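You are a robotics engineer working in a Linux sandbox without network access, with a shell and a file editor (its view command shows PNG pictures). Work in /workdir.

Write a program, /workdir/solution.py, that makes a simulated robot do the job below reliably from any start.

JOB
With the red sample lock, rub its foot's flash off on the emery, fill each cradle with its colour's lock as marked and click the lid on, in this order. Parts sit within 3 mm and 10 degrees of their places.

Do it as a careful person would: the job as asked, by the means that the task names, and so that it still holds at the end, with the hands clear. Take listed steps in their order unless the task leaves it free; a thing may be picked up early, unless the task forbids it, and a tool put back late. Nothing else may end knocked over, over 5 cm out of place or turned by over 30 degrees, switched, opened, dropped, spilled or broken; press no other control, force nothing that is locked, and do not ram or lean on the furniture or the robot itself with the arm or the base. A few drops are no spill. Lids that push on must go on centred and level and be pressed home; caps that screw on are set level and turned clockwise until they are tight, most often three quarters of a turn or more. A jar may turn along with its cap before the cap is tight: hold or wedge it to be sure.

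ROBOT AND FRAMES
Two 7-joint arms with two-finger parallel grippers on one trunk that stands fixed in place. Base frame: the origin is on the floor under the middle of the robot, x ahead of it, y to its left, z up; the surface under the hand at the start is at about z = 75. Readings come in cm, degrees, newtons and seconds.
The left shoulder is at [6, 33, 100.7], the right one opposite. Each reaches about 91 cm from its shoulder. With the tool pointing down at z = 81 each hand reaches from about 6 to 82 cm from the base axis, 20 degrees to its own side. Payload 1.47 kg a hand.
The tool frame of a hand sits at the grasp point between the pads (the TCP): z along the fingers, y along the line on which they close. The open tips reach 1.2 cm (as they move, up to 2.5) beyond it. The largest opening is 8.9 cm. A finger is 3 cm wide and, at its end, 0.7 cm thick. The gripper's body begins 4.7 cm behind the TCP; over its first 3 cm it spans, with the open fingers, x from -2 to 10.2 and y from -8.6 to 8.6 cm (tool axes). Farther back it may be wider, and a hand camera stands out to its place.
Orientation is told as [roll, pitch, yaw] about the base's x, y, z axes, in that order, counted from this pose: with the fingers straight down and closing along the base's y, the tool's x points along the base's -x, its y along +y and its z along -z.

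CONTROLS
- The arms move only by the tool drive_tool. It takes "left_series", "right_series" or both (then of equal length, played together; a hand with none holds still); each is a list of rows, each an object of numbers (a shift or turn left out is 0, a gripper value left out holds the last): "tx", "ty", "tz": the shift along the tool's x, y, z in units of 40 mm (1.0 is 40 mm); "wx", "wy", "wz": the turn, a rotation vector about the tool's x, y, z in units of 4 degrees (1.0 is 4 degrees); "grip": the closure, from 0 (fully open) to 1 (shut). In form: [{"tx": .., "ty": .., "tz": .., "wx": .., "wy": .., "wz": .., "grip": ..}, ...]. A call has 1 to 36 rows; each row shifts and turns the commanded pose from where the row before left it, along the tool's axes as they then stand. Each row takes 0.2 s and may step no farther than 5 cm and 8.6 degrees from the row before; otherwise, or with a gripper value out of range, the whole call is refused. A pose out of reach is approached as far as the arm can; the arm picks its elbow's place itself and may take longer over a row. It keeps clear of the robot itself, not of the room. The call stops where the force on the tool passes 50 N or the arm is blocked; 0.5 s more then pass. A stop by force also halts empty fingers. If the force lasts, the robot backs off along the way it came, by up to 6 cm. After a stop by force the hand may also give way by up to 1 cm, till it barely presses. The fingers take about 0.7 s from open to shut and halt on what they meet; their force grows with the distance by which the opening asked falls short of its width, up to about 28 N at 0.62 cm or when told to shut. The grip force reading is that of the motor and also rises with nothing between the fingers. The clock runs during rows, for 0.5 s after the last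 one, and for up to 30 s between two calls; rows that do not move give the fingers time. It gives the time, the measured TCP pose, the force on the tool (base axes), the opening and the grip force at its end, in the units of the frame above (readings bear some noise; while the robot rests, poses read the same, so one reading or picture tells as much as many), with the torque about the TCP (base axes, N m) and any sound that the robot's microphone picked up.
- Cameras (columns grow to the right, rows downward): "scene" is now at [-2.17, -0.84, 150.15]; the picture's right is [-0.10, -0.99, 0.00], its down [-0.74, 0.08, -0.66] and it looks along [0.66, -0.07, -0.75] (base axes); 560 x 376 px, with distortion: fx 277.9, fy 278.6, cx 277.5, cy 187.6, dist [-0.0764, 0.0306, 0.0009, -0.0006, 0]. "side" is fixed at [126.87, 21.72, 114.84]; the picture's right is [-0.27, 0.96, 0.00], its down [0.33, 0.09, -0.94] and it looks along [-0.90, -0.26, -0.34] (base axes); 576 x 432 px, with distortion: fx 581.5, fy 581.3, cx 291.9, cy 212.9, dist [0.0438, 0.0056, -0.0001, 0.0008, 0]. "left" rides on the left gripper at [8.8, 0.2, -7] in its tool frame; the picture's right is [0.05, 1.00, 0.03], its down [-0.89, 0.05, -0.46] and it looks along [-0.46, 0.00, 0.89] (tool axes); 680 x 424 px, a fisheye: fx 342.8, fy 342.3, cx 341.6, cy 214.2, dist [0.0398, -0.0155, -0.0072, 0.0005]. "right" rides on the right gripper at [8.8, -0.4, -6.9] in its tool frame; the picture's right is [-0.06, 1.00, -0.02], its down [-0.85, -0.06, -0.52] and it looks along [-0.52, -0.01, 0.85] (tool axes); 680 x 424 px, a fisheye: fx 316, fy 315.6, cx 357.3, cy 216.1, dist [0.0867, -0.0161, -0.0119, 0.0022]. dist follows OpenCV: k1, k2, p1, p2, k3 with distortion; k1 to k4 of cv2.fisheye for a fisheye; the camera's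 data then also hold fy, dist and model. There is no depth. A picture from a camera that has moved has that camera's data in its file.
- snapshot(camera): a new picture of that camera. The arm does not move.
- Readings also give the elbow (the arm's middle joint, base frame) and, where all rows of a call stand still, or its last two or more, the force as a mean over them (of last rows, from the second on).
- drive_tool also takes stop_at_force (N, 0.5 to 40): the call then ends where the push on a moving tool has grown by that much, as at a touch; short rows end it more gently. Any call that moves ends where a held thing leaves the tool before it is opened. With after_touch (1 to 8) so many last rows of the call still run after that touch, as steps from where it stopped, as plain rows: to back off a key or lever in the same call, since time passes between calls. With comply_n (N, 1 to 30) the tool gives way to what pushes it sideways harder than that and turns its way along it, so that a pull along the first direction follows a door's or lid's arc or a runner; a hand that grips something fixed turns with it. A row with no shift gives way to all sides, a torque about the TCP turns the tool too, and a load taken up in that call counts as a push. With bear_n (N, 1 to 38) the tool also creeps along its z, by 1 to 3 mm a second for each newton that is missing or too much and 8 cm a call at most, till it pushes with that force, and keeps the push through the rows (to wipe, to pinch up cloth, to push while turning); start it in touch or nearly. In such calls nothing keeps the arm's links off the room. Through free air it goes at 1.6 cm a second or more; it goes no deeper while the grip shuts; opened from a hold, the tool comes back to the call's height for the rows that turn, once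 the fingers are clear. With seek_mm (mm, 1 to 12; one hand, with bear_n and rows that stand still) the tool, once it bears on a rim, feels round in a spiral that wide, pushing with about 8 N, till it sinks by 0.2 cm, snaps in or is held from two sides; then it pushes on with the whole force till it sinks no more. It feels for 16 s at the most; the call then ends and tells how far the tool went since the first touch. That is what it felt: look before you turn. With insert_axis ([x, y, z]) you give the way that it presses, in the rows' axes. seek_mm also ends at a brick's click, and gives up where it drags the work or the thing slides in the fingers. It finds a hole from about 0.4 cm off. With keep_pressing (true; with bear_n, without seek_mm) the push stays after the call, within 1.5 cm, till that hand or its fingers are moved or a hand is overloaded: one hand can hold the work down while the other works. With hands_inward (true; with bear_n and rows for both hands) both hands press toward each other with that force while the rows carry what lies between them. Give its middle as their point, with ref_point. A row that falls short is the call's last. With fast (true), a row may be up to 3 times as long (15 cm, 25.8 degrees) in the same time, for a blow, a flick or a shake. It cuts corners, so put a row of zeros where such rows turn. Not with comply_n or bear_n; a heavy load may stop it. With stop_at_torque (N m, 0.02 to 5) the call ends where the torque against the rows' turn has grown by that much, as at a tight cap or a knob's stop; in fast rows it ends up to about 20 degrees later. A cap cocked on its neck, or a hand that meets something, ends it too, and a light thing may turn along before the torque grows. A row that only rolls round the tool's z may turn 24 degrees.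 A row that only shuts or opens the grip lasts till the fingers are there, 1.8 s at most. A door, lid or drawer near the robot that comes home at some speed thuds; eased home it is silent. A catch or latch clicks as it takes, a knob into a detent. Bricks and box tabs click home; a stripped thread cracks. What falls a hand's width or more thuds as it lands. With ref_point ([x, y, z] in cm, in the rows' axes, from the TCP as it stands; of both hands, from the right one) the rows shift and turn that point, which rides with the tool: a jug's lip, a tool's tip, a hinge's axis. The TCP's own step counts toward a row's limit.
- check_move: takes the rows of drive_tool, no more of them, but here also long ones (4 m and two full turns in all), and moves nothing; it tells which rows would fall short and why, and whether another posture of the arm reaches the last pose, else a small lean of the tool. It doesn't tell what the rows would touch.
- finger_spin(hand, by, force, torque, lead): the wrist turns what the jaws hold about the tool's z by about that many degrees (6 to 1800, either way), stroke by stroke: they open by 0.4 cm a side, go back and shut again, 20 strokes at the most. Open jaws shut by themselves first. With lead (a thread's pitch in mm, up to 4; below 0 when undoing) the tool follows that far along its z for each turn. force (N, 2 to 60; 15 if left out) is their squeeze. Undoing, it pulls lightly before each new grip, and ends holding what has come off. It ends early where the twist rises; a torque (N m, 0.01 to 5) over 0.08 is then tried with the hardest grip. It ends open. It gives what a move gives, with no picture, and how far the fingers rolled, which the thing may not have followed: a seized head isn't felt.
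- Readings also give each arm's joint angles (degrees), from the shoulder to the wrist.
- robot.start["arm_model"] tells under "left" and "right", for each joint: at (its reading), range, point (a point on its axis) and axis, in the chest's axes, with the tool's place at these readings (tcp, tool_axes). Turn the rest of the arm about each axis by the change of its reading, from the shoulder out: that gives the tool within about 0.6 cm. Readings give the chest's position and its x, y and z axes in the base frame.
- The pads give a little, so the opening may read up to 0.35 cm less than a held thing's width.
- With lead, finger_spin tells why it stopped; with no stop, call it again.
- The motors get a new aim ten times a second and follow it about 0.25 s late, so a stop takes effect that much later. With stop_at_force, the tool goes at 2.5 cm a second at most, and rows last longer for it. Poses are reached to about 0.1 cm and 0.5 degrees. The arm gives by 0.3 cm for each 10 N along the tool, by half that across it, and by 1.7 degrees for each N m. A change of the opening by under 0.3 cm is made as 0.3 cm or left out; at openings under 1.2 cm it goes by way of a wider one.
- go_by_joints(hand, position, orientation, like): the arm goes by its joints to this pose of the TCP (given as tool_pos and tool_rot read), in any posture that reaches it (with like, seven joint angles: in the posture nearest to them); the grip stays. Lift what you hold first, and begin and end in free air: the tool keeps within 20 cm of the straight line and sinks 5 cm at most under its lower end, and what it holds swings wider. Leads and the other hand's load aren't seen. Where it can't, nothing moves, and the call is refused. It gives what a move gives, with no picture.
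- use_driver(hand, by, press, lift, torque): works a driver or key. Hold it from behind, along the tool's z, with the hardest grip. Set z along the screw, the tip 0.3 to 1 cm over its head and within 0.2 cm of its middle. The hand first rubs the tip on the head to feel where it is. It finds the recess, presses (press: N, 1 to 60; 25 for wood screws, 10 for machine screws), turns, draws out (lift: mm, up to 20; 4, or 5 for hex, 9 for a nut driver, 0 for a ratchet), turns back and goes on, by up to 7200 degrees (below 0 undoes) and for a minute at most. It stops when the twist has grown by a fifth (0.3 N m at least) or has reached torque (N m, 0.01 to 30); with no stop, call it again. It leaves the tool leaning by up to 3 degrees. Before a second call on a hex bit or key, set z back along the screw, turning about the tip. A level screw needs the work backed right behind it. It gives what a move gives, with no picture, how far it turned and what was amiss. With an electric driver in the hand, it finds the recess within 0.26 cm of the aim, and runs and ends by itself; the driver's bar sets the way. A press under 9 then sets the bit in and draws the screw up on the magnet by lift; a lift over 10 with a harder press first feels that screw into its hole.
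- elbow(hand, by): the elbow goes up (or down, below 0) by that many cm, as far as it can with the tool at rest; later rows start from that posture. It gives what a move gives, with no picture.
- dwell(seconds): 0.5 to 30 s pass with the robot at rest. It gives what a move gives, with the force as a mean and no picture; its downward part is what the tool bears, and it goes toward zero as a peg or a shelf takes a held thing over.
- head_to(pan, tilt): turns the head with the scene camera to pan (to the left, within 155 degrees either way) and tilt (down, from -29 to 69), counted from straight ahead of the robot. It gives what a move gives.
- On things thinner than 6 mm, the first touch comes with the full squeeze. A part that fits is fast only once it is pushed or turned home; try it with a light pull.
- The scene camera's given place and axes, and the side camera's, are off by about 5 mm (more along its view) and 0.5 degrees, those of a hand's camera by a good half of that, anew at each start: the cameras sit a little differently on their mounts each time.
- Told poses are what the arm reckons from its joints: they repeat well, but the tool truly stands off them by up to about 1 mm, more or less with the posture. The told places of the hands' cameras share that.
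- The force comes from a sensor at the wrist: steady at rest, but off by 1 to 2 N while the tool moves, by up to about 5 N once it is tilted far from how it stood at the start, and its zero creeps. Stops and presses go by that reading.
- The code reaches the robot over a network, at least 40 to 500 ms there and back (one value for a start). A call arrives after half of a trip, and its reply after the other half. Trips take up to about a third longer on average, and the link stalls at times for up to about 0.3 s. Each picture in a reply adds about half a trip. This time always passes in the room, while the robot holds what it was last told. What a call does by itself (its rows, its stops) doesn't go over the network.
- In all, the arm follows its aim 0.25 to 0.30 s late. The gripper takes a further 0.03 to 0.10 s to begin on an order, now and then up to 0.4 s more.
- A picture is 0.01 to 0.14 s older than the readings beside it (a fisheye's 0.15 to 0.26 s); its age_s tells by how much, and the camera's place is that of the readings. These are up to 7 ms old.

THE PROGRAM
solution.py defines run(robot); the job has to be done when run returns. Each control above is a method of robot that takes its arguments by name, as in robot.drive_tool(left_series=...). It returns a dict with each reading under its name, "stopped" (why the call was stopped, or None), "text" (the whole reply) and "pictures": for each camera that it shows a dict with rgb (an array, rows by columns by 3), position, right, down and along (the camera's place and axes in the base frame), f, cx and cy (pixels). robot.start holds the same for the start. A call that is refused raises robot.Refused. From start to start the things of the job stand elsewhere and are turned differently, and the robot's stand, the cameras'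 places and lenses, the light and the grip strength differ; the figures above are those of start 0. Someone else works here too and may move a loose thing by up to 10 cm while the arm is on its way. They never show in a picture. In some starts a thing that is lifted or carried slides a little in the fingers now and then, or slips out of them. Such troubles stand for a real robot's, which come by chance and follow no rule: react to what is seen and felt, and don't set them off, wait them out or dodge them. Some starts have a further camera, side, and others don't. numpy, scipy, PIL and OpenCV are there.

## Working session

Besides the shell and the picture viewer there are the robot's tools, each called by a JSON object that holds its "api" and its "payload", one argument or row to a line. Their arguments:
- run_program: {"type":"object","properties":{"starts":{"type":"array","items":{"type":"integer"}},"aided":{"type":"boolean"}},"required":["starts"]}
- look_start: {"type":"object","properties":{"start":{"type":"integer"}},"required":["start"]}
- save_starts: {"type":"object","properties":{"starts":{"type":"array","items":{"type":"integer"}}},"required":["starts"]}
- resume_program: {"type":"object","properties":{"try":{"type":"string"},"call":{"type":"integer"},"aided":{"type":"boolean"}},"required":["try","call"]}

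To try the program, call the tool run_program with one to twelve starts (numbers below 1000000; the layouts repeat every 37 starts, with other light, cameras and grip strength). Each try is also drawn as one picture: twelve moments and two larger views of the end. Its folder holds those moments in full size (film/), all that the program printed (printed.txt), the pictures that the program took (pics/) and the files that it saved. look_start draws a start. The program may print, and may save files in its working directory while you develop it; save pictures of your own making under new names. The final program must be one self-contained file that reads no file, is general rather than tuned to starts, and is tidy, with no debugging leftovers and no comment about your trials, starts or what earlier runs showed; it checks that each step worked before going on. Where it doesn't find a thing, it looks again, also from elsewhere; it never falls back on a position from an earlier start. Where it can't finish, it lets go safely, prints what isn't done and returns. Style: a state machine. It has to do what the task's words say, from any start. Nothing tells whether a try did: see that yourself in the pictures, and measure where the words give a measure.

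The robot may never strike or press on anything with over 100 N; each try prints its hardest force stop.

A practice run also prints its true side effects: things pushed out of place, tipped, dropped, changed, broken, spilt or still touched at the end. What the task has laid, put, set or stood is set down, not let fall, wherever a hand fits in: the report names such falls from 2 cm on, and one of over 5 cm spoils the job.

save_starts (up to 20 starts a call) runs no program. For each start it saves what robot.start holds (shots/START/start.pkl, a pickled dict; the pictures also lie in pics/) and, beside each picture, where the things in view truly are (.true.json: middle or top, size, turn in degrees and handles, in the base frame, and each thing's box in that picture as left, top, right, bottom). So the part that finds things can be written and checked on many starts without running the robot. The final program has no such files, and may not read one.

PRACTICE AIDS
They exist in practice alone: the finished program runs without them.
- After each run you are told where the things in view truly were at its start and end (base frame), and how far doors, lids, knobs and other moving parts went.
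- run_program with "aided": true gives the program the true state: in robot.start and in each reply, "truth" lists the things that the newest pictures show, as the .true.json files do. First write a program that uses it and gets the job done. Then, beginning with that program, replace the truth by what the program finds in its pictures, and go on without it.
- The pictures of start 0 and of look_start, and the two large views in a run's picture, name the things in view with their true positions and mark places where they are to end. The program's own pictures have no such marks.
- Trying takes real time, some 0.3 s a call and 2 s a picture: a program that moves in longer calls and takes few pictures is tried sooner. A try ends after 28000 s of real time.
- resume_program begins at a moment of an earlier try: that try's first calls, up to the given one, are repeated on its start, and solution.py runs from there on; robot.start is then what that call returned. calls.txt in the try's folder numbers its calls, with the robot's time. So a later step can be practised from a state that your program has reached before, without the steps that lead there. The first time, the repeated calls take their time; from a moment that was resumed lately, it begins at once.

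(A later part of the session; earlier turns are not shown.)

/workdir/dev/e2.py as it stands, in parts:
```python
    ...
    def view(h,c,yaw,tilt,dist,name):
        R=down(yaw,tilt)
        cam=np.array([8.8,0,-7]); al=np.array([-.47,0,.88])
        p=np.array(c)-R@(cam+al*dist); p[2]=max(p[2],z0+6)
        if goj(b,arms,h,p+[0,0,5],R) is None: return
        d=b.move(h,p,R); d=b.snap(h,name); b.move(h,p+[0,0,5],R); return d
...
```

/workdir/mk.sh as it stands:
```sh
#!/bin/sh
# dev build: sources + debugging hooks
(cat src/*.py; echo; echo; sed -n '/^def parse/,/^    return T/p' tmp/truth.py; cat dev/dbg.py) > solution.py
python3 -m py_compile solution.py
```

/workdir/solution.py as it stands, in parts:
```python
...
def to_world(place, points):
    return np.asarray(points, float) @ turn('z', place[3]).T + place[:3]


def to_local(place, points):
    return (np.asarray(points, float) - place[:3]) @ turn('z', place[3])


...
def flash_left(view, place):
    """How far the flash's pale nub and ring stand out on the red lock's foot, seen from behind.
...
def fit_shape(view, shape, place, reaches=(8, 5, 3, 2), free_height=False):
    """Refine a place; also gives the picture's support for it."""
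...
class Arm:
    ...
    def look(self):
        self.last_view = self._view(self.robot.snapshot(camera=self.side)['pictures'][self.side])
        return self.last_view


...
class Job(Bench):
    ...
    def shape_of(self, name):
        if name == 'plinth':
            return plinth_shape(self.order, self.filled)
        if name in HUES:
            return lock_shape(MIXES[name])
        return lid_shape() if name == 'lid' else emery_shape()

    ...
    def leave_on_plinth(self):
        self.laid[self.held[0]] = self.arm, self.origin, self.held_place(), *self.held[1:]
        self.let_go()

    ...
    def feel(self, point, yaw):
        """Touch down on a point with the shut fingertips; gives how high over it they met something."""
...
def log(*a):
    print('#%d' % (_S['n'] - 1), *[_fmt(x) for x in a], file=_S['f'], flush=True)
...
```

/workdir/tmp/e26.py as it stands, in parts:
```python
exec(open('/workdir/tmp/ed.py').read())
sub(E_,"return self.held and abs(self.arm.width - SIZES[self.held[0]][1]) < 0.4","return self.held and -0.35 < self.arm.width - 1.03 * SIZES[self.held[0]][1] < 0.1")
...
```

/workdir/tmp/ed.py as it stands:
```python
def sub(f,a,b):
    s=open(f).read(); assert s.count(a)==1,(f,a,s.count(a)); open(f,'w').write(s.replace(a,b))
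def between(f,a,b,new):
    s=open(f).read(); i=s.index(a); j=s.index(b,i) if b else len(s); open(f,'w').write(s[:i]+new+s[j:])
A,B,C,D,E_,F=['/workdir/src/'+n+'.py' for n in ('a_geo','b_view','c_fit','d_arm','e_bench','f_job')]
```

```bash
cd /workdir && head -c 29000 src/f_job.py
```

```text
# ---------------------------------------------------------------- the job

class Job(Bench):
    """The state machine. Each state is a method that returns the next state."""

    def __init__(self, robot):
        super().__init__(robot)
        self.robot = robot
        self.order = None  # the cradles' colours along the plinth's +x
        self.hues = dict(HUES)
        self.origin = None  # where the held thing was taken from
        self.rubs, self.clean_looks = 0, 0
        self.filled = []
        self.laid = {}  # for each thing put on the plinth: the arm, the origin, its place and the grasp
        self.step = self.prepare  # the state to go back to after a setback

    # ------------------------------------------------------------ finding things

    def calibrate(self):
        """Find how the working hand's camera sits, from its pictures of the fingers over the cloth."""
        arm, yaws, fits = self.arm, [None, 90, -90, 180, 45, -45], []
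        while not arm.calibrated:
            views = [self.look_at(self.centre[None], 16, yaw=yaws.pop(0))]
            arm.open_to(8.89)
            views.append(arm.look())
            arm.open_to(NARROW)
            fits.append(fit_camera(views))
            error, support = max(fits, key=lambda fit: fit[1])
            log('calib', arm.side, *fits[-1])
            if support > 0.5 or not yaws:
                arm.camera_error, arm.calibrated = error * (support > 0.25), True

    def wide_looks(self, middle):
        """Pictures from high up: turning over one spot first, then all round it."""
        area = box((-8, 8), (-8, 8), [0]) + middle
        for yaw in (None, 90, -90, 180):
            yield self.look_at(area, 28, yaw=yaw)
        for bearing in (90, -90, 180, 135, -135, 0, 45, -45):
            yield self.look_at(area + turn('z', bearing) @ [15, 0, 0], 35)

    def loose_locks(self, view):
        """The locks in this view that lie on the table round the plinth, or have fallen on the emery."""
        def on_emery(place):
            return 'emery' in self.places and gap_to('emery', self.places['emery'], place[:3]) == 0

        locks = [lock for lock in spot_locks(view, self.table) if not on_emery(lock[1])]
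        if self.worktop is not None:
            locks += [lock for lock in spot_locks(view, self.table + SIZES['emery'][2]) if on_emery(lock[1])]
        return [(hue, place) for hue, place in locks if 0 < gap_to('plinth', self.places['plinth'], place[:3]) < 30]

    def spot(self, view, name, guess):
        """A thing's rough place in this view, or None."""
        if name == 'plinth':
            readings = [reading for reading in spot_plinth(view, self.table) if self.order in (None, reading[1])]
            return readings[0][0] if readings else None
        if name in HUES:
            loose = [colour for colour in HUES if colour not in self.filled]
            alike = [place for hue, place in self.loose_locks(view) if abs(wrap(hue - self.hues[name])) < 25
                     and name == min(loose, key=lambda colour: abs(wrap(hue - self.hues[colour])))]
            return min(alike, key=lambda place: np.linalg.norm(place[:3] - guess), default=None)
        place, score = spot_block(view, self.table, name, self.places['plinth'])
        log('block', name, place, score)
        return place if score > 0.6 else None

    def shape_of(self, name):
        if name == 'plinth':
            return plinth_shape(self.order, self.filled)
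        if name in HUES:
            return lock_shape(MIXES[name])
        return lid_shape() if name == 'lid' else emery_shape()

    def refine(self, view, name, rough):
        """A thing's exact place in a close view, or None if its outline isn't there."""
        if name in HUES:
            place, support = fit_lock(view, name, rough)
            log('lock', name, place, support, necking(view, place))
            return place if support > 0.36 and 0.09 < necking(view, place) < 0.45 else None
        if self.order is None:
            return rough
        place, support = fit_shape(view, self.shape_of(name), rough, (14, 8, 5, 3, 2), name == 'plinth')
        log('fit', name, place, support)
        return place if support > 0.35 else None

    def locate(self, name):
        """Find a thing anew from close by, looking round from farther off while it isn't there."""
        guess = self.places.get(name, self.places.get('plinth', self.centre))[:3]
        wide, yaws = self.wide_looks(guess), itertools.cycle((None, None, 90, -90, 180, 45, -135))
        for _ in range(20):
            before = self.places.get(name)
            if before is None:
                view = next(wide, None)
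                if view is None:
                    break
            else:
                points = footprint(name, before, 5)
                points += np.sign(points - before[:3]) * 0.8 + UP * SIZES[name][2] / 2
                distance = {'lid': 23, 'emery': 23, 'plinth': 12 if self.order else 20}.get(name, 12)
                view = self.look_at(points, distance, yaw=next(yaws))
            found = self.spot(view, name, guess)
            settled = found is not None and before is not None and np.linalg.norm((found - before)[:2]) < 2.5
            if settled:
                found = self.refine(view, name, found)
            self.places.pop(name, None)
            if found is not None:
                self.places[name] = found
                if settled:
                    return view
        raise Setback(f'the {name} is not to be seen')

    def read_plinth(self):
        """Read the cradles' colours and the marked side, and take the table's height from the plinth."""
        view = self.locate('plinth')
        (other, _), (place, order) = sorted(spot_plinth(view, self.table), key=lambda row: lettering(view, row[0]))[-2:]
        marked = lettering(view, place) > 2 * lettering(view, other)
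        log('letters', lettering(view, place), lettering(view, other), order)
        place, support = fit_shape(view, plinth_shape(order, []), place, (14, 8, 5, 3, 2), True)
        if not marked or support < 0.4:
            self.look_at(place[None, :3], 20, yaw=heading(self.arm.axes[:, 1]))
            raise Setback("the plinth's marks can't be read")
        self.places['plinth'], self.order, self.table = place, order, place[2]

    def find_locks(self):
        """Look round until five locks are seen, and tell their colours from each other."""
        seen = []
        for view in self.wide_looks((self.centre + self.places['plinth'][:3]) / 2):
            seen += [(hue, place) for hue, place in self.loose_locks(view)
                     if all(np.linalg.norm((place - other)[:2]) > 1.5 for _, other in seen)]
            for name in {'emery', 'lid'} - set(self.places):
                found = self.spot(view, name, None)
                if found is not None:
                    self.places[name] = found
            misses = wrap(np.subtract.outer(list(HUES.values()), [hue for hue, _ in seen]))
            colours, matches = linear_sum_assignment(misses ** 2)
            if (np.abs(misses[colours, matches]) < (16, 16, 20, 35, 35)[:len(colours)]).sum() == len(HUES):
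                for colour, match in zip(HUES, matches):
                    self.hues[colour], self.places[colour] = seen[match]
                log('hues', list(self.hues.values()), len(seen))
                return
        raise Setback('not all locks are to be seen')

    # ------------------------------------------------------------ handling

    def refit(self, view, name):
        """In a view from just over a thing, make sure that it is still there and refine its place."""
        before = self.places[name]
        place, support = fit_shape(view, self.shape_of(name), before, free_height=name == 'plinth')
        log('second', name, place - before, support)
        if support < 0.3 or np.linalg.norm((place - before)[:3]) > 0.8:
            raise Setback(f'the {name} is no longer where it was')
        self.places[name] = place
        return place

    def take(self, name, goal_costs):
        """Take a thing so that it can be brought to its goal, shifting it first if need be."""
        for _ in range(3):
            self.locate(name)
            arm, grasp, stopover = self.route(name, goal_costs)
            log('route', name, arm.side, grasp, stopover)
            offset, axes, _ = (column[grasp] for column in grasps_for(name))
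            self.use(arm)
            self.calibrate()
            self.hover(name, self.places[name], offset, axes)
            self.origin = self.refit(arm.look(), name)
            self.grip(name, self.origin, offset, axes)
            arm.rise(HOVER)
            self.check_hold()
            if stopover is None:
                return grasp
            self.set_down(stopover)
        raise Setback(f'no good grasp of the {name}')

    def leave_on_plinth(self):
        self.laid[self.held[0]] = self.arm, self.origin, self.held_place(), *self.held[1:]
        self.let_go()

    def take_back(self, name):
        """Grip a thing that does not sit right as it was left, so that it can be put on anew."""
        arm, self.origin, place, *grasp = self.laid[name]
        self.use(arm)
        self.hover(name, place, *grasp)
        if name in HUES:  # so narrow, the fingertips land on the cradle's walls
            place = self.cradle(name) + [0, 0, 0.35, 0]
            arm.open_to(1.35)
        self.grip(name, place, *grasp)
        self.filled = [colour for colour in self.filled if colour != name]
        raise Setback(f'the {name} did not sit right')

    def rub_pose(self, arm):
        """The best pose with the red lock's foot on the emery, the stroke that fits there, and the cost."""
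        offset, axes, _ = (column[0] for column in grasps_for('red'))
        foot = axes.T @ ([LOCK_DRUMS[0][0], 0, LOCK_RADIUS] - offset)
        emery = self.places['emery']
        spots = box(np.linspace(-4.2, 4.2, 5), np.linspace(-1.7, 1.7, 3), range(0, 360, 8))
        axes = turn('z', spots[:, 2:]) @ downward(0, RUB_TILT)
        spots[:, 2] = SIZES['emery'][2] + 0.1
        ways = np.abs(axes[..., 1] @ turn('z', emery[3]))[:, :2] + 1e-6
        leeway = np.array(SIZES['emery'][:2]) / 2 - 0.8 - np.abs(spots[:, :2])
        strokes = np.minimum((leeway / ways).min(1), STROKE)
        positions = to_world(emery, spots) - axes @ foot
        costs = self.rate(arm, positions, axes, 1.05, 0.2, ('red',))[0]
        costs += (STROKE - strokes) + np.linalg.norm(spots[:, :2], axis=1) / 6
        aside = axes[..., 1] * strokes[:, None]
        for shift in (aside, -aside, UP * 2 - axes[..., 2] * 7):
            costs[~arm.chain.inverse(positions + shift, axes)[1]] = np.inf
        best = costs.argmin()
        return positions[best], axes[best], strokes[best], costs[best]

    def strokes(self, length, brisk):
        """Rows to and fro along the tool's y. The hand keeps its bearing to the shoulder, so that
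        the wrist stays quiet and the push even."""
        arm = self.arm
        outward = (arm.position - arm.chain.shoulder) * [1, 1, 0]
        swing = math.degrees(np.cross(outward, arm.axes[:, 1])[2] / (outward @ outward))
        count = (2 if length > 1.4 else 1) * (1 if brisk else 2)
        step = np.r_[0, 1, 0, arm.axes[2] * swing] * length / count
        return [row_of(step * way) for way in np.repeat((1, -1, -1, 1), count)] * (8 // count)

    def in_cradle(self, colour, view):
        """Whether a lock lies in its cradle; where this view leaves doubt, as seen from right over it."""
        depth, ahead = find_neck(view, self.cradle(colour))
        log('seated', colour, depth, ahead)
        if depth > 0.2 and abs(ahead) < 0.22:
            return True
        for yaw in (None, *(self.cradle(colour)[3] + np.array([90, -90, 180]))):
            view = self.look_at(footprint(colour, self.cradle(colour)), 12, yaw=yaw)
            self.refit(view, 'plinth')
            depth, ahead = find_neck(view, self.cradle(colour))
            log('seated2', colour, depth, ahead)
            if depth > 0.12 and abs(ahead) < 0.22:
                return True
            if depth > 0.25:  # it rests on the cradle's end wall
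                self.take_back(colour)
        return False

    def lid_slide(self, view):
        """How far the held lid has slid along and down in the fingers."""
        expected = self.held_place()
        for sunk in np.arange(0, 1.85, 0.1):
            place, support = fit_shape(view, lid_shape(), expected - [0, 0, sunk, 0], (14, 6, 3, 2))
            if support > 0.33:
                log('inhand', to_local(expected, place[:3]), place[3] - expected[3], support)
                slide = to_local(expected, place[:3]) * [1, 0, 1]
                return slide * (np.abs(slide) > [0.2, 0, 0])
        raise Setback('the lid has turned in the fingers')

    def feel(self, point, yaw):
        """Touch down on a point with the shut fingertips; gives how high over it they met something."""
        arm = self.arm
        options = list(itertools.product(range(0, 360, 30), (0, 15, -15, 30, 45)))
        axes = np.array([downward(yaw + swing, tilt) for swing, tilt in options])
        positions = np.array([point - each @ [-1.5 * np.sign(tilt), 0, tip_length(0)]
                              for each, (_, tilt) in zip(axes, options)])
        costs, joints = self.rate(arm, positions + UP, axes, 0, 1.5)
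        costs += [abs(wrap(swing, 180)) / 30 + abs(tilt) / 20 for swing, tilt in options]
        best = (costs + np.abs(joints - arm.joints).max(1)).argmin()
        if costs[best] == np.inf:
            raise Setback('no pose to touch down from')
        arm.open_to(0)
        self.travel(positions[best] + UP * 2, axes[best])
        arm.touch(2.9)
        return arm.position[2] - positions[best][2]

    # ------------------------------------------------------------ states

    def prepare(self):
        for arm in self.arms.values():
            self.park(arm)
        return self.survey

    def survey(self):
        self.use(self.arms['left' if self.centre[1] > -25 else 'right'])
        self.calibrate()
        self.read_plinth()
        self.find_locks()
        for name in ('lid', 'emery'):
            if name not in self.places:
                self.locate(name)
        self.worktop = np.vstack([footprint(name, place) for name, place in self.places.items()])
        for place in self.free_places('red')[:1]:
            self.table += self.feel(place[:3], 0)
            log('table', self.table, self.table - place[2])
            self.arm.rise(HOVER)
        for place in self.places.values():
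            place[2] = self.table
        return self.rub

    def rub(self):
        self.locate('emery')
        only_first = np.r_[-9, np.full(len(grasps_for('red')[2]) - 1, np.inf)]
        plans = {arm: self.rub_pose(arm) for arm in self.arms.values()}
        self.take('red', lambda arm: only_first + plans[arm][3])
        arm = self.arm
        position, axes, stroke, _ = plans[arm]
        self.travel(position + UP * 2 - axes[:, 2] * 7, axes)
        self.refit(arm.look(), 'emery')
        arm.move(position + UP * 3, axes)
        self.check_hold()
        log('rubq', np.degrees(arm.joints), self.room(arm, arm.joints[None], arm.width).min(), stroke, to_local(self.places['emery'], position))
        log('shift', held_shift(arm.last_view, *self.held))
        arm.approach(position + UP * 0.8, axes)
        if not arm.touch(1.4, 2):
            raise Setback('the emery is not under the lock')
        log('rubtouch', arm.position - position)
        contact, brisk = arm.position[2], False
        for batch in range(12):
            arm.bear(self.strokes(stroke, brisk), RUB_FORCE)
            log('rub', arm.position[2] - contact, arm.force)
            self.check_hold()
            sunk = contact - arm.position[2]
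            if sunk > 0.45:  # the lock has crept back; the fingers would rub next
                break
            brisk = batch >= 2 and sunk < 0.22  # brisk strokes settle a foot that doesn't lie flat yet
        arm.rise(3)
        self.rubs += 1
        self.set_down(self.origin)
        return self.inspect

    def inspect(self):
        """Look at the foot. A last trace of flash is hard to see, so a clean foot gets one more rub."""
        self.locate('red')
        place = self.places['red']
        view = self.look_at(footprint('red', place) + UP * LOCK_RADIUS, 12, turn('z', place[3]) @ [0.77, 0, -0.64])
        place, support = fit_shape(view, self.shape_of('red'), place)
        log('flash', flash_left(view, place), support, to_local(place, view.origin))
        self.clean_looks = self.clean_looks + 1 if flash_left(view, place) < 0.08 else 0
        if self.clean_looks == 2:
            return self.review
        if self.rubs < 10:
            return self.rub
        print("The red lock's foot still shows a pale spot after long rubbing.")
        return self.review

    def review(self):
        """Find the plinth anew, and see which locks do lie in their cradles."""
        view = self.locate('plinth')
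        for colour in self.filled:
            if not self.in_cradle(colour, view):
                self.filled.remove(colour)
                raise Setback(f'the {colour} lock is not in its cradle')
        return self.fill if len(self.filled) < len(HUES) else self.cover

    def cradle(self, colour):
        plinth, place = self.places['plinth'], seat(self.order.index(colour))
        return np.r_[to_world(plinth, place[:3]), plinth[3] + place[3]]

    def fill(self):
        colour = min(sorted(set(HUES) - set(self.filled)), key=lambda each: np.linalg.norm(
            self.places.get(each, self.centre)[:3] - self.arm.chain.shoulder))
        _, axes, costs = grasps_for(colour)
        unfit = np.where((np.abs(axes[:, 2, 1]) > 0.01) | (np.arange(len(costs)) == 0), np.inf, 0)
        self.take(colour, lambda arm: self.grasp_costs(arm, colour, self.cradle(colour), 'plinth') + unfit)
        _, offset, axes = self.held
        goal = self.cradle(colour)
        self.carry(np.r_[to_world(goal, [-1.5 * np.sign(axes[0, 0]), 0, 0]), goal[3]], HOVER - SEAT)
        self.refit(self.arm.look(), 'plinth')
        shift = held_shift(self.arm.last_view, colour, offset, axes)
        log('shift1', shift)
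        if abs(shift) > 0.45:
            raise Setback(f'the {colour} lock has slid in the fingers')
        self.held = colour, offset - [shift, 0, 0], axes
        goal = self.cradle(colour)
        height = self.lower(goal, 1.2)
        self.arm.settle(*pose_at(goal + [0, 0, height + 0.1, 0], *self.held[1:]))
        log('placed', colour, height)
        self.arm.look()
        self.leave_on_plinth()
        self.filled.append(colour)
        return self.review

    def cover(self):
        def goals():
            return [self.places['plinth'] + [0, 0, LID_HOME, flip] for flip in (0, 180)]

        def costs(arm):
            return np.array([self.grasp_costs(arm, 'lid', goal, 'plinth') for goal in goals()])

        index = self.take('lid', lambda arm: costs(arm).min(0))
        arm, (_, offset, axes) = self.arm, self.held
        goal = goals()[costs(arm)[:, index].argmin()]
        self.carry(goal, HOVER + SAG - LID_HOME)
        self.held = 'lid', offset - self.lid_slide(arm.look()), axes
        arm.sounds.clear()
        height = self.lower(goal, 1.8)
        log('lid', height)
        if height > 0.9:
            raise Setback('something is under the lid')
        if height > 0.3:  # it rides on the plinth's rim
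            arm.bear([{}] * 4, 4, seek_mm=3)
            log('seek', to_local(goal, self.held_place()[:3]))
        self.leave_on_plinth()
        return self.press

    def press(self):
        """Press the lid home once it lies low and level; else it is lifted off for another try."""
        arm, _, place, *_ = self.laid['lid']
        top = np.r_[place[:2], self.places['plinth'][2] + LID_HOME + SIZES['lid'][2], place[3]]
        heights = []
        for x in (0, -5, 5):
            heights.append(self.feel(to_world(top, [x, 0, 0]), top[3]))
            log('lidtop', heights[-1])
            if abs(heights[-1] - 0.05) > 0.23 + 0.08 * self.setbacks:
                break
            for force in (10, 16, 24, 31, 38):
                arm.bear([{}] * 8, force)
                log('press', force, arm.sounds, arm.force)
                if 'snap' in arm.sounds:
                    arm.rise(HOVER)
                    return self.finish
            arm.rise(2)
        arm.rise(HOVER)
        self.step = self.cover
        self.take_back('lid')

    def recover(self):
        """Get the hand free and see anew how things stand, then take up the step that failed."""
        if self.arm:
            if self.held and self.held[0] == 'lid' and not self.holding():
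                self.step = self.salvage
            self.arm.rise(max(self.table + 7 - self.arm.position[2], 1))
            self.free_hand()
            if 'lid' in self.places and self.step != self.salvage:
                self.locate('lid')
        return self.review if self.step in (self.fill, self.cover) else self.step

    def salvage(self):
        """Find the lid after a fall; if it lies on the plinth, lift it off and put it on the table."""
        plinth = self.places['plinth']
        views = itertools.islice(self.wide_looks(self.places.get('lid', plinth)[:3]), 4)
        place, score = max((spot_block(view, self.table + height, 'lid', plinth)
                            for view in views for height in (0, 1.3)), key=lambda find: find[1])
        log('fallen', place, score)
        if score < 0.5:
            raise Setback('the fallen lid is not to be seen')
        place[2] = self.table
        self.places['lid'] = place
        height, lean = resting_pose(place, plinth)
        log('fallen', height, Rotation.from_matrix(lean).as_rotvec(degrees=True))
        if height > 0.1:
            offsets, axes, costs = grasps_for('lid')
            offsets += UP * 0.8  # the fingertips stay over the locks
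            leaning = offsets @ lean.T + UP * height, lean @ axes
            costs += self.rate(self.arm, *pose_at(place, *leaning), WIDE, 0.5, ('lid',))[0]
            if self.origin is not None:
                costs += self.grasp_costs(self.arm, 'lid', self.origin)
            best = costs.argmin()
            if costs[best] == np.inf:
                raise Setback('no way to lift the lid off the plinth')
            self.hover('lid', place, leaning[0][best], leaning[1][best])
            self.grip('lid', place, leaning[0][best], leaning[1][best])
            self.held = 'lid', offsets[best], axes[best]
            self.arm.rise(HOVER)
            self.check_hold()
            self.free_hand()
        return self.review

    def free_hand(self):
        """Put the held thing back where it came from or, if that has failed, on a free spot."""
        if self.holding():
            name, *grasp = self.held
            places = self.free_places(name) if self.origin is None else [self.origin]
            self.origin = None
            if not places:
                raise Setback(f'no room for the {name}')
            poses = map(np.array, zip(*(pose_at(place, *grasp) for place in places)))
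            self.set_down(places[self.rate(self.arm, *poses, self.arm.width, 0.5)[0].argmin()])
        elif self.held:
            self.places[self.held[0]] = np.r_[self.held_place()[:2], self.table, self.held_place()[3]]
            self.held = None
        self.arm.open_to(NARROW)

    def give_up(self):
        undone = [] if self.clean_looks else ["rubbing the red lock's flash off"]
        undone += [f'filling the {colour} cradle' for colour in HUES if colour not in self.filled]
        print('Not done:', ', '.join(undone + ['clicking the lid on']))
        return self.finish

    def finish(self):
        if self.holding():
            self.arm.touch(self.held_place()[2] - self.table + 0.3)
            self.let_go()
        if self.arm:
            self.park(self.arm)

    def run(self):
        state, patience = self.prepare, 25
        while state:
            if state != self.recover:
                self.step = state
            try:
                following = state()
                if state not in (self.recover, self.review, self.cover):
                    self.setbacks = 0
                state = following
            except (Setback, self.robot.Refused) as trouble:
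                print(f'{state.__name__}: {trouble}')
                log('SETBACK', state.__name__, trouble)
                self.setbacks, patience = self.setbacks + 1, patience - 1
                if state == self.finish:
                    return
                state = self.recover if self.setbacks < 6 and patience > 0 else self.give_up


def run(robot):
    Job(robot).run()
```

```bash
cd /workdir && tail -c +29001 src/f_job.py
```

```text
(no output)
```

```bash
cd /workdir && cp -r src src_bak_$(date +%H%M) && cat > tmp/e99.py <<'EOF'
exec(open('tmp/ed.py').read())
sub(F, """        place, support = fit_shape(view, self.shape_of('red'), place)
        log('flash', flash_left(view, place), support, to_local(place, view.origin))
""", """        place, _ = fit_shape(view, self.shape_of('red'), place)
        log('flash', flash_left(view, place), _, to_local(place, view.origin))
""")
sub(F, """        heights = []
        for x in (0, -5, 5):
            heights.append(self.feel(to_world(top, [x, 0, 0]), top[3]))
            log('lidtop', heights[-1])
            if abs(heights[-1] - 0.05) > 0.23 + 0.08 * self.setbacks:
""", """        for x in (0, -5, 5):
            height = self.feel(to_world(top, [x, 0, 0]), top[3])
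            log('lidtop', height)
            if abs(height - 0.05) > 0.23 + 0.08 * self.setbacks:
""")
sub(F, """        self.arm.look()
        self.leave_on_plinth()
""", """        log('look', self.arm.look().width)
        self.leave_on_plinth()
""")
EOF
python3 tmp/e99.py && cat > mkfinal.sh <<'EOF'
#!/bin/sh
# final build: sources without the logging lines
cat src/*.py | grep -v '^ *log(' > solution.py
python3 -m py_compile solution.py
EOF
chmod +x mkfinal.sh && ./mkfinal.sh && wc solution.py && awk 'length>120{print FILENAME": "FNR": "length}' solution.py; grep -n 'log(' solution.py; python3 -m pyflakes solution.py 2>&1 | head; tail -c 200 solution.py; grep -n 'open(' solution.py
```

```text
 1403  8206 69994 solution.py
260:    shade = np.log(np.clip(cv2.GaussianBlur(plan.rgb, (0, 0), 0.8), 0.15, 1.2))
329:    shade = np.log(rgb.max(2) + 0.1) * seen.all()
python3.13: No module named pyflakes
                if state == self.finish:
                    return
                state = self.recover if self.setbacks < 6 and patience > 0 else self.give_up


def run(robot):
    Job(robot).run()
```

```bash
cd /workdir && cat > tmp/e100.py <<'EOF'
exec(open('tmp/ed.py').read())
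sub(F, """        for _ in range(20):
            before = self.places.get(name)
            if before is None:
""", """        before = self.places.get(name)
        for _ in range(20):
            if before is None:
""")
sub(F, """            self.places.pop(name, None)
            if found is not None:
                self.places[name] = found
                if settled:
                    return view
""", """            before = found
            if found is not None:
                self.places[name] = found
                if settled:
                    return view
            elif name != 'plinth':  # the other things are sought round its last known place
                self.places.pop(name, None)
""")
EOF
python3 tmp/e100.py && ./mk.sh && cat dev/dbg.py && cat tmp/foot.py tmp/sum2.py tmp/lib.py; ls runs | tail -5; ls runs/$(ls runs | tail -1) | head -30; ls runs/$(ls runs | tail -1)/pics | head; head -20 runs/$(ls runs | tail -1)/calls.txt | cut -c1-200; df -h /workdir | tail -1
```

```text
# ---- debugging
import pickle
_S = {'n': 0, 'job': None, 'T': {}, 'f': open('log.txt', 'w')}
def _fmt(a):
    if isinstance(a, (float, np.floating)): return '%.2f' % a
    if isinstance(a, (np.ndarray, list, tuple)): return '[' + ' '.join(_fmt(x) for x in a) + ']'
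    return str(a)
def log(*a):
    print('#%d' % (_S['n'] - 1), *[_fmt(x) for x in a], file=_S['f'], flush=True)
def _look(self):
    d = self.robot.snapshot(camera=self.side); j = _S['job']
    import inspect
    who = [f.function for f in inspect.stack(0)[1:6] if f.function not in ('look_at', 'run', '_run')][:2]
    pickle.dump(dict(pic=d['pictures'][self.side], pos=self.position, axes=self.axes, width=self.width, err=self.camera_error,
                     truth=parse(d.get('truth') or []), side=self.side, held=j.held, places=dict(j.places), table=j.table,
                     filled=list(j.filled)), open('%03d_%s.pkl' % (_S['n'], '-'.join(who)), 'wb'))
    _S['n'] += 1
    for k, t in parse(d.get('truth') or []).items():
        if k == 'table': continue
        if j.held and j.held[0] == k: _S['T'].pop(k, None); continue
        o = _S['T'].get(k)
        if o is not None and np.linalg.norm(o[:3] - t[:3]) > 0.25: log('MOVED', k, o, t)
        _S['T'][k] = t
    self.last_view = self._view(d['pictures'][self.side])
    return self.last_view
Arm.look = _look
_drive0 = Arm.drive
def _drive(self, rows, **o):
    r = _drive0(self, rows, **o)
    if r.get('heard') or (r['stopped'] and o.get('stop_at_force', 9) > 3): log('CALL', r.get('heard'), '|', r['stopped'], self.position, self.width)
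    return r
Arm.drive = _drive
def run(robot):
    _S['job'] = Job(robot)
    _S['job'].run()
_follow0 = Arm.follow
def _follow(self, poses, step=3.5):
    q0 = np.degrees(self.joints)
    try: _follow0(self, poses, step)
    except Setback:
        log('SHORT', q0, '->', np.degrees(self.joints), 'want', np.degrees(self.chain.inverse(poses[-1][0][None], poses[-1][1][None])[0][0]), self.position - poses[-1][0], angle_between(self.axes, poses[-1][1]), [p[0] for p in poses[::4]]); raise
Arm.follow = _follow
exec(open('tmp/lib.py').read())
ims=[]
fs=sum([sorted(glob.glob('runs/%s*/*_inspect-*.pkl'%a)) for a in sys.argv[1:]],[])
for f in fs:
    v,d=loadv(f); pl,s=fit_shape(v,lock_shape(MIXES['red']),d['places']['red'])
    ys,zs=np.meshgrid(np.arange(-.7,.7,.008),np.arange(1.3,-.1,-.008))
    rgb,_=v.sample(to_world(pl,np.dstack([np.full_like(ys,-1.15),ys,zs])))
    im=u8(rgb*1.1/np.median(rgb[0,70:105,0])); cv2.putText(im,'%s %.2f'%(f[5:].split('/')[0].replace('start',''),flash_left(v,pl)),(2,172),0,.45,(0,0,255),1)
    ims.append(im)
mont(ims,cols=8 if len(ims)>12 else 6)
import sys,glob
for r in sum([sorted(glob.glob('/workdir/runs/%s*'%a),key=lambda r:int(r.split('start')[1])) for a in sys.argv[1:]],[]):
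    out=[];n=0;last=''
    for l in open(r+'/log.txt'):
        w=l.split()
        if w[1]=='rub': n+=1; last=w[2]
        elif w[1]=='flash': out.append('%dx%s f%s'%(n,last,w[2])); n=0
        elif w[1] in('SETBACK','lid','lidtop','seated2') or w[1:3]==['MOVED','lid']: out.append(' '.join(w[1:])[:90].replace('.00',''))
        elif w[1]=='shift1' and abs(float(w[2]))>.12: out.append('s'+w[2])
        elif w[1]=='press' and 'snap' in l: out.append('p'+w[2])
        elif w[1]=='calib' and float(w[-1])<.6: out.append('calib'+w[-1])
    print(r.split('start')[-1],'; '.join(out)[:600])
import sys,glob,pickle,time; sys.path[:0]=['/workdir/dev','/workdir/tmp']
for f in sorted(glob.glob('/workdir/src/*.py')): exec(compile(open(f).read(),f,'exec'))
from truth import *
from mont import *
np.set_printoptions(suppress=True,linewidth=170,precision=2)
def loadv(f):
    d=pickle.load(open(f,'rb')); return View(d['pic'],d['pos'],d['axes'],d['width']).corrected(d.get('err',np.zeros(6))),d
def tablez(T):
    for k in T:
        if k in HUES: return T[k][2]-.53
    return T.get('table',75)
def u8(x): return np.clip(x*200,0,255).astype(np.uint8)
def log(*a): pass
033_start49
033_start53
033_start57
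034_start49
034_start57
000_calibrate-survey.pkl
001_calibrate-survey.pkl
002_wide_looks-locate.pkl
003_wide_looks-locate.pkl
004_locate-read_plinth.pkl
005_wide_looks-find_locks.pkl
006_wide_looks-find_locks.pkl
007_wide_looks-locate.pkl
008_locate-survey.pkl
009_wide_looks-locate.pkl
010_locate-survey.pkl
011_locate-review.pkl
012_locate-take.pkl
013_take-fill.pkl
014_fill-<module>.pkl
015_fill-<module>.pkl
016_locate-review.pkl
017_locate-take.pkl
018_take-fill.pkl
019_fill-<module>.pkl
020_fill-<module>.pkl
021_locate-review.pkl
022_locate-take.pkl
023_take-fill.pkl
024_fill-<module>.pkl
025_fill-<module>.pkl
026_locate-review.pkl
027_locate-take.pkl
028_take-fill.pkl
029_fill-<module>.pkl
000_left.json
000_left.png
000_right.json
000_right.png
000_scene.json
000_scene.png
000_side.json
000_side.png
010_left.json
010_left.png
1 1.4 s drive_tool
2 4.9 s go_by_joints
3 6.0 s drive_tool
4 8.2 s go_by_joints
5 9.6 s drive_tool
6 13.2 s go_by_joints
7 17.1 s drive_tool
8 17.2 s snapshot
9 19.5 s drive_tool
10 19.7 s snapshot
11 21.0 s drive_tool
12 23.2 s drive_tool
13 23.4 s snapshot
14 30.1 s drive_tool
15 31.2 s go_by_joints
16 31.3 s snapshot
17 37.4 s drive_tool
18 38.9 s go_by_joints
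19 39.0 s snapshot
20 41.2 s drive_tool
/dev/vda        252G  7.9G   74G  10% /
```

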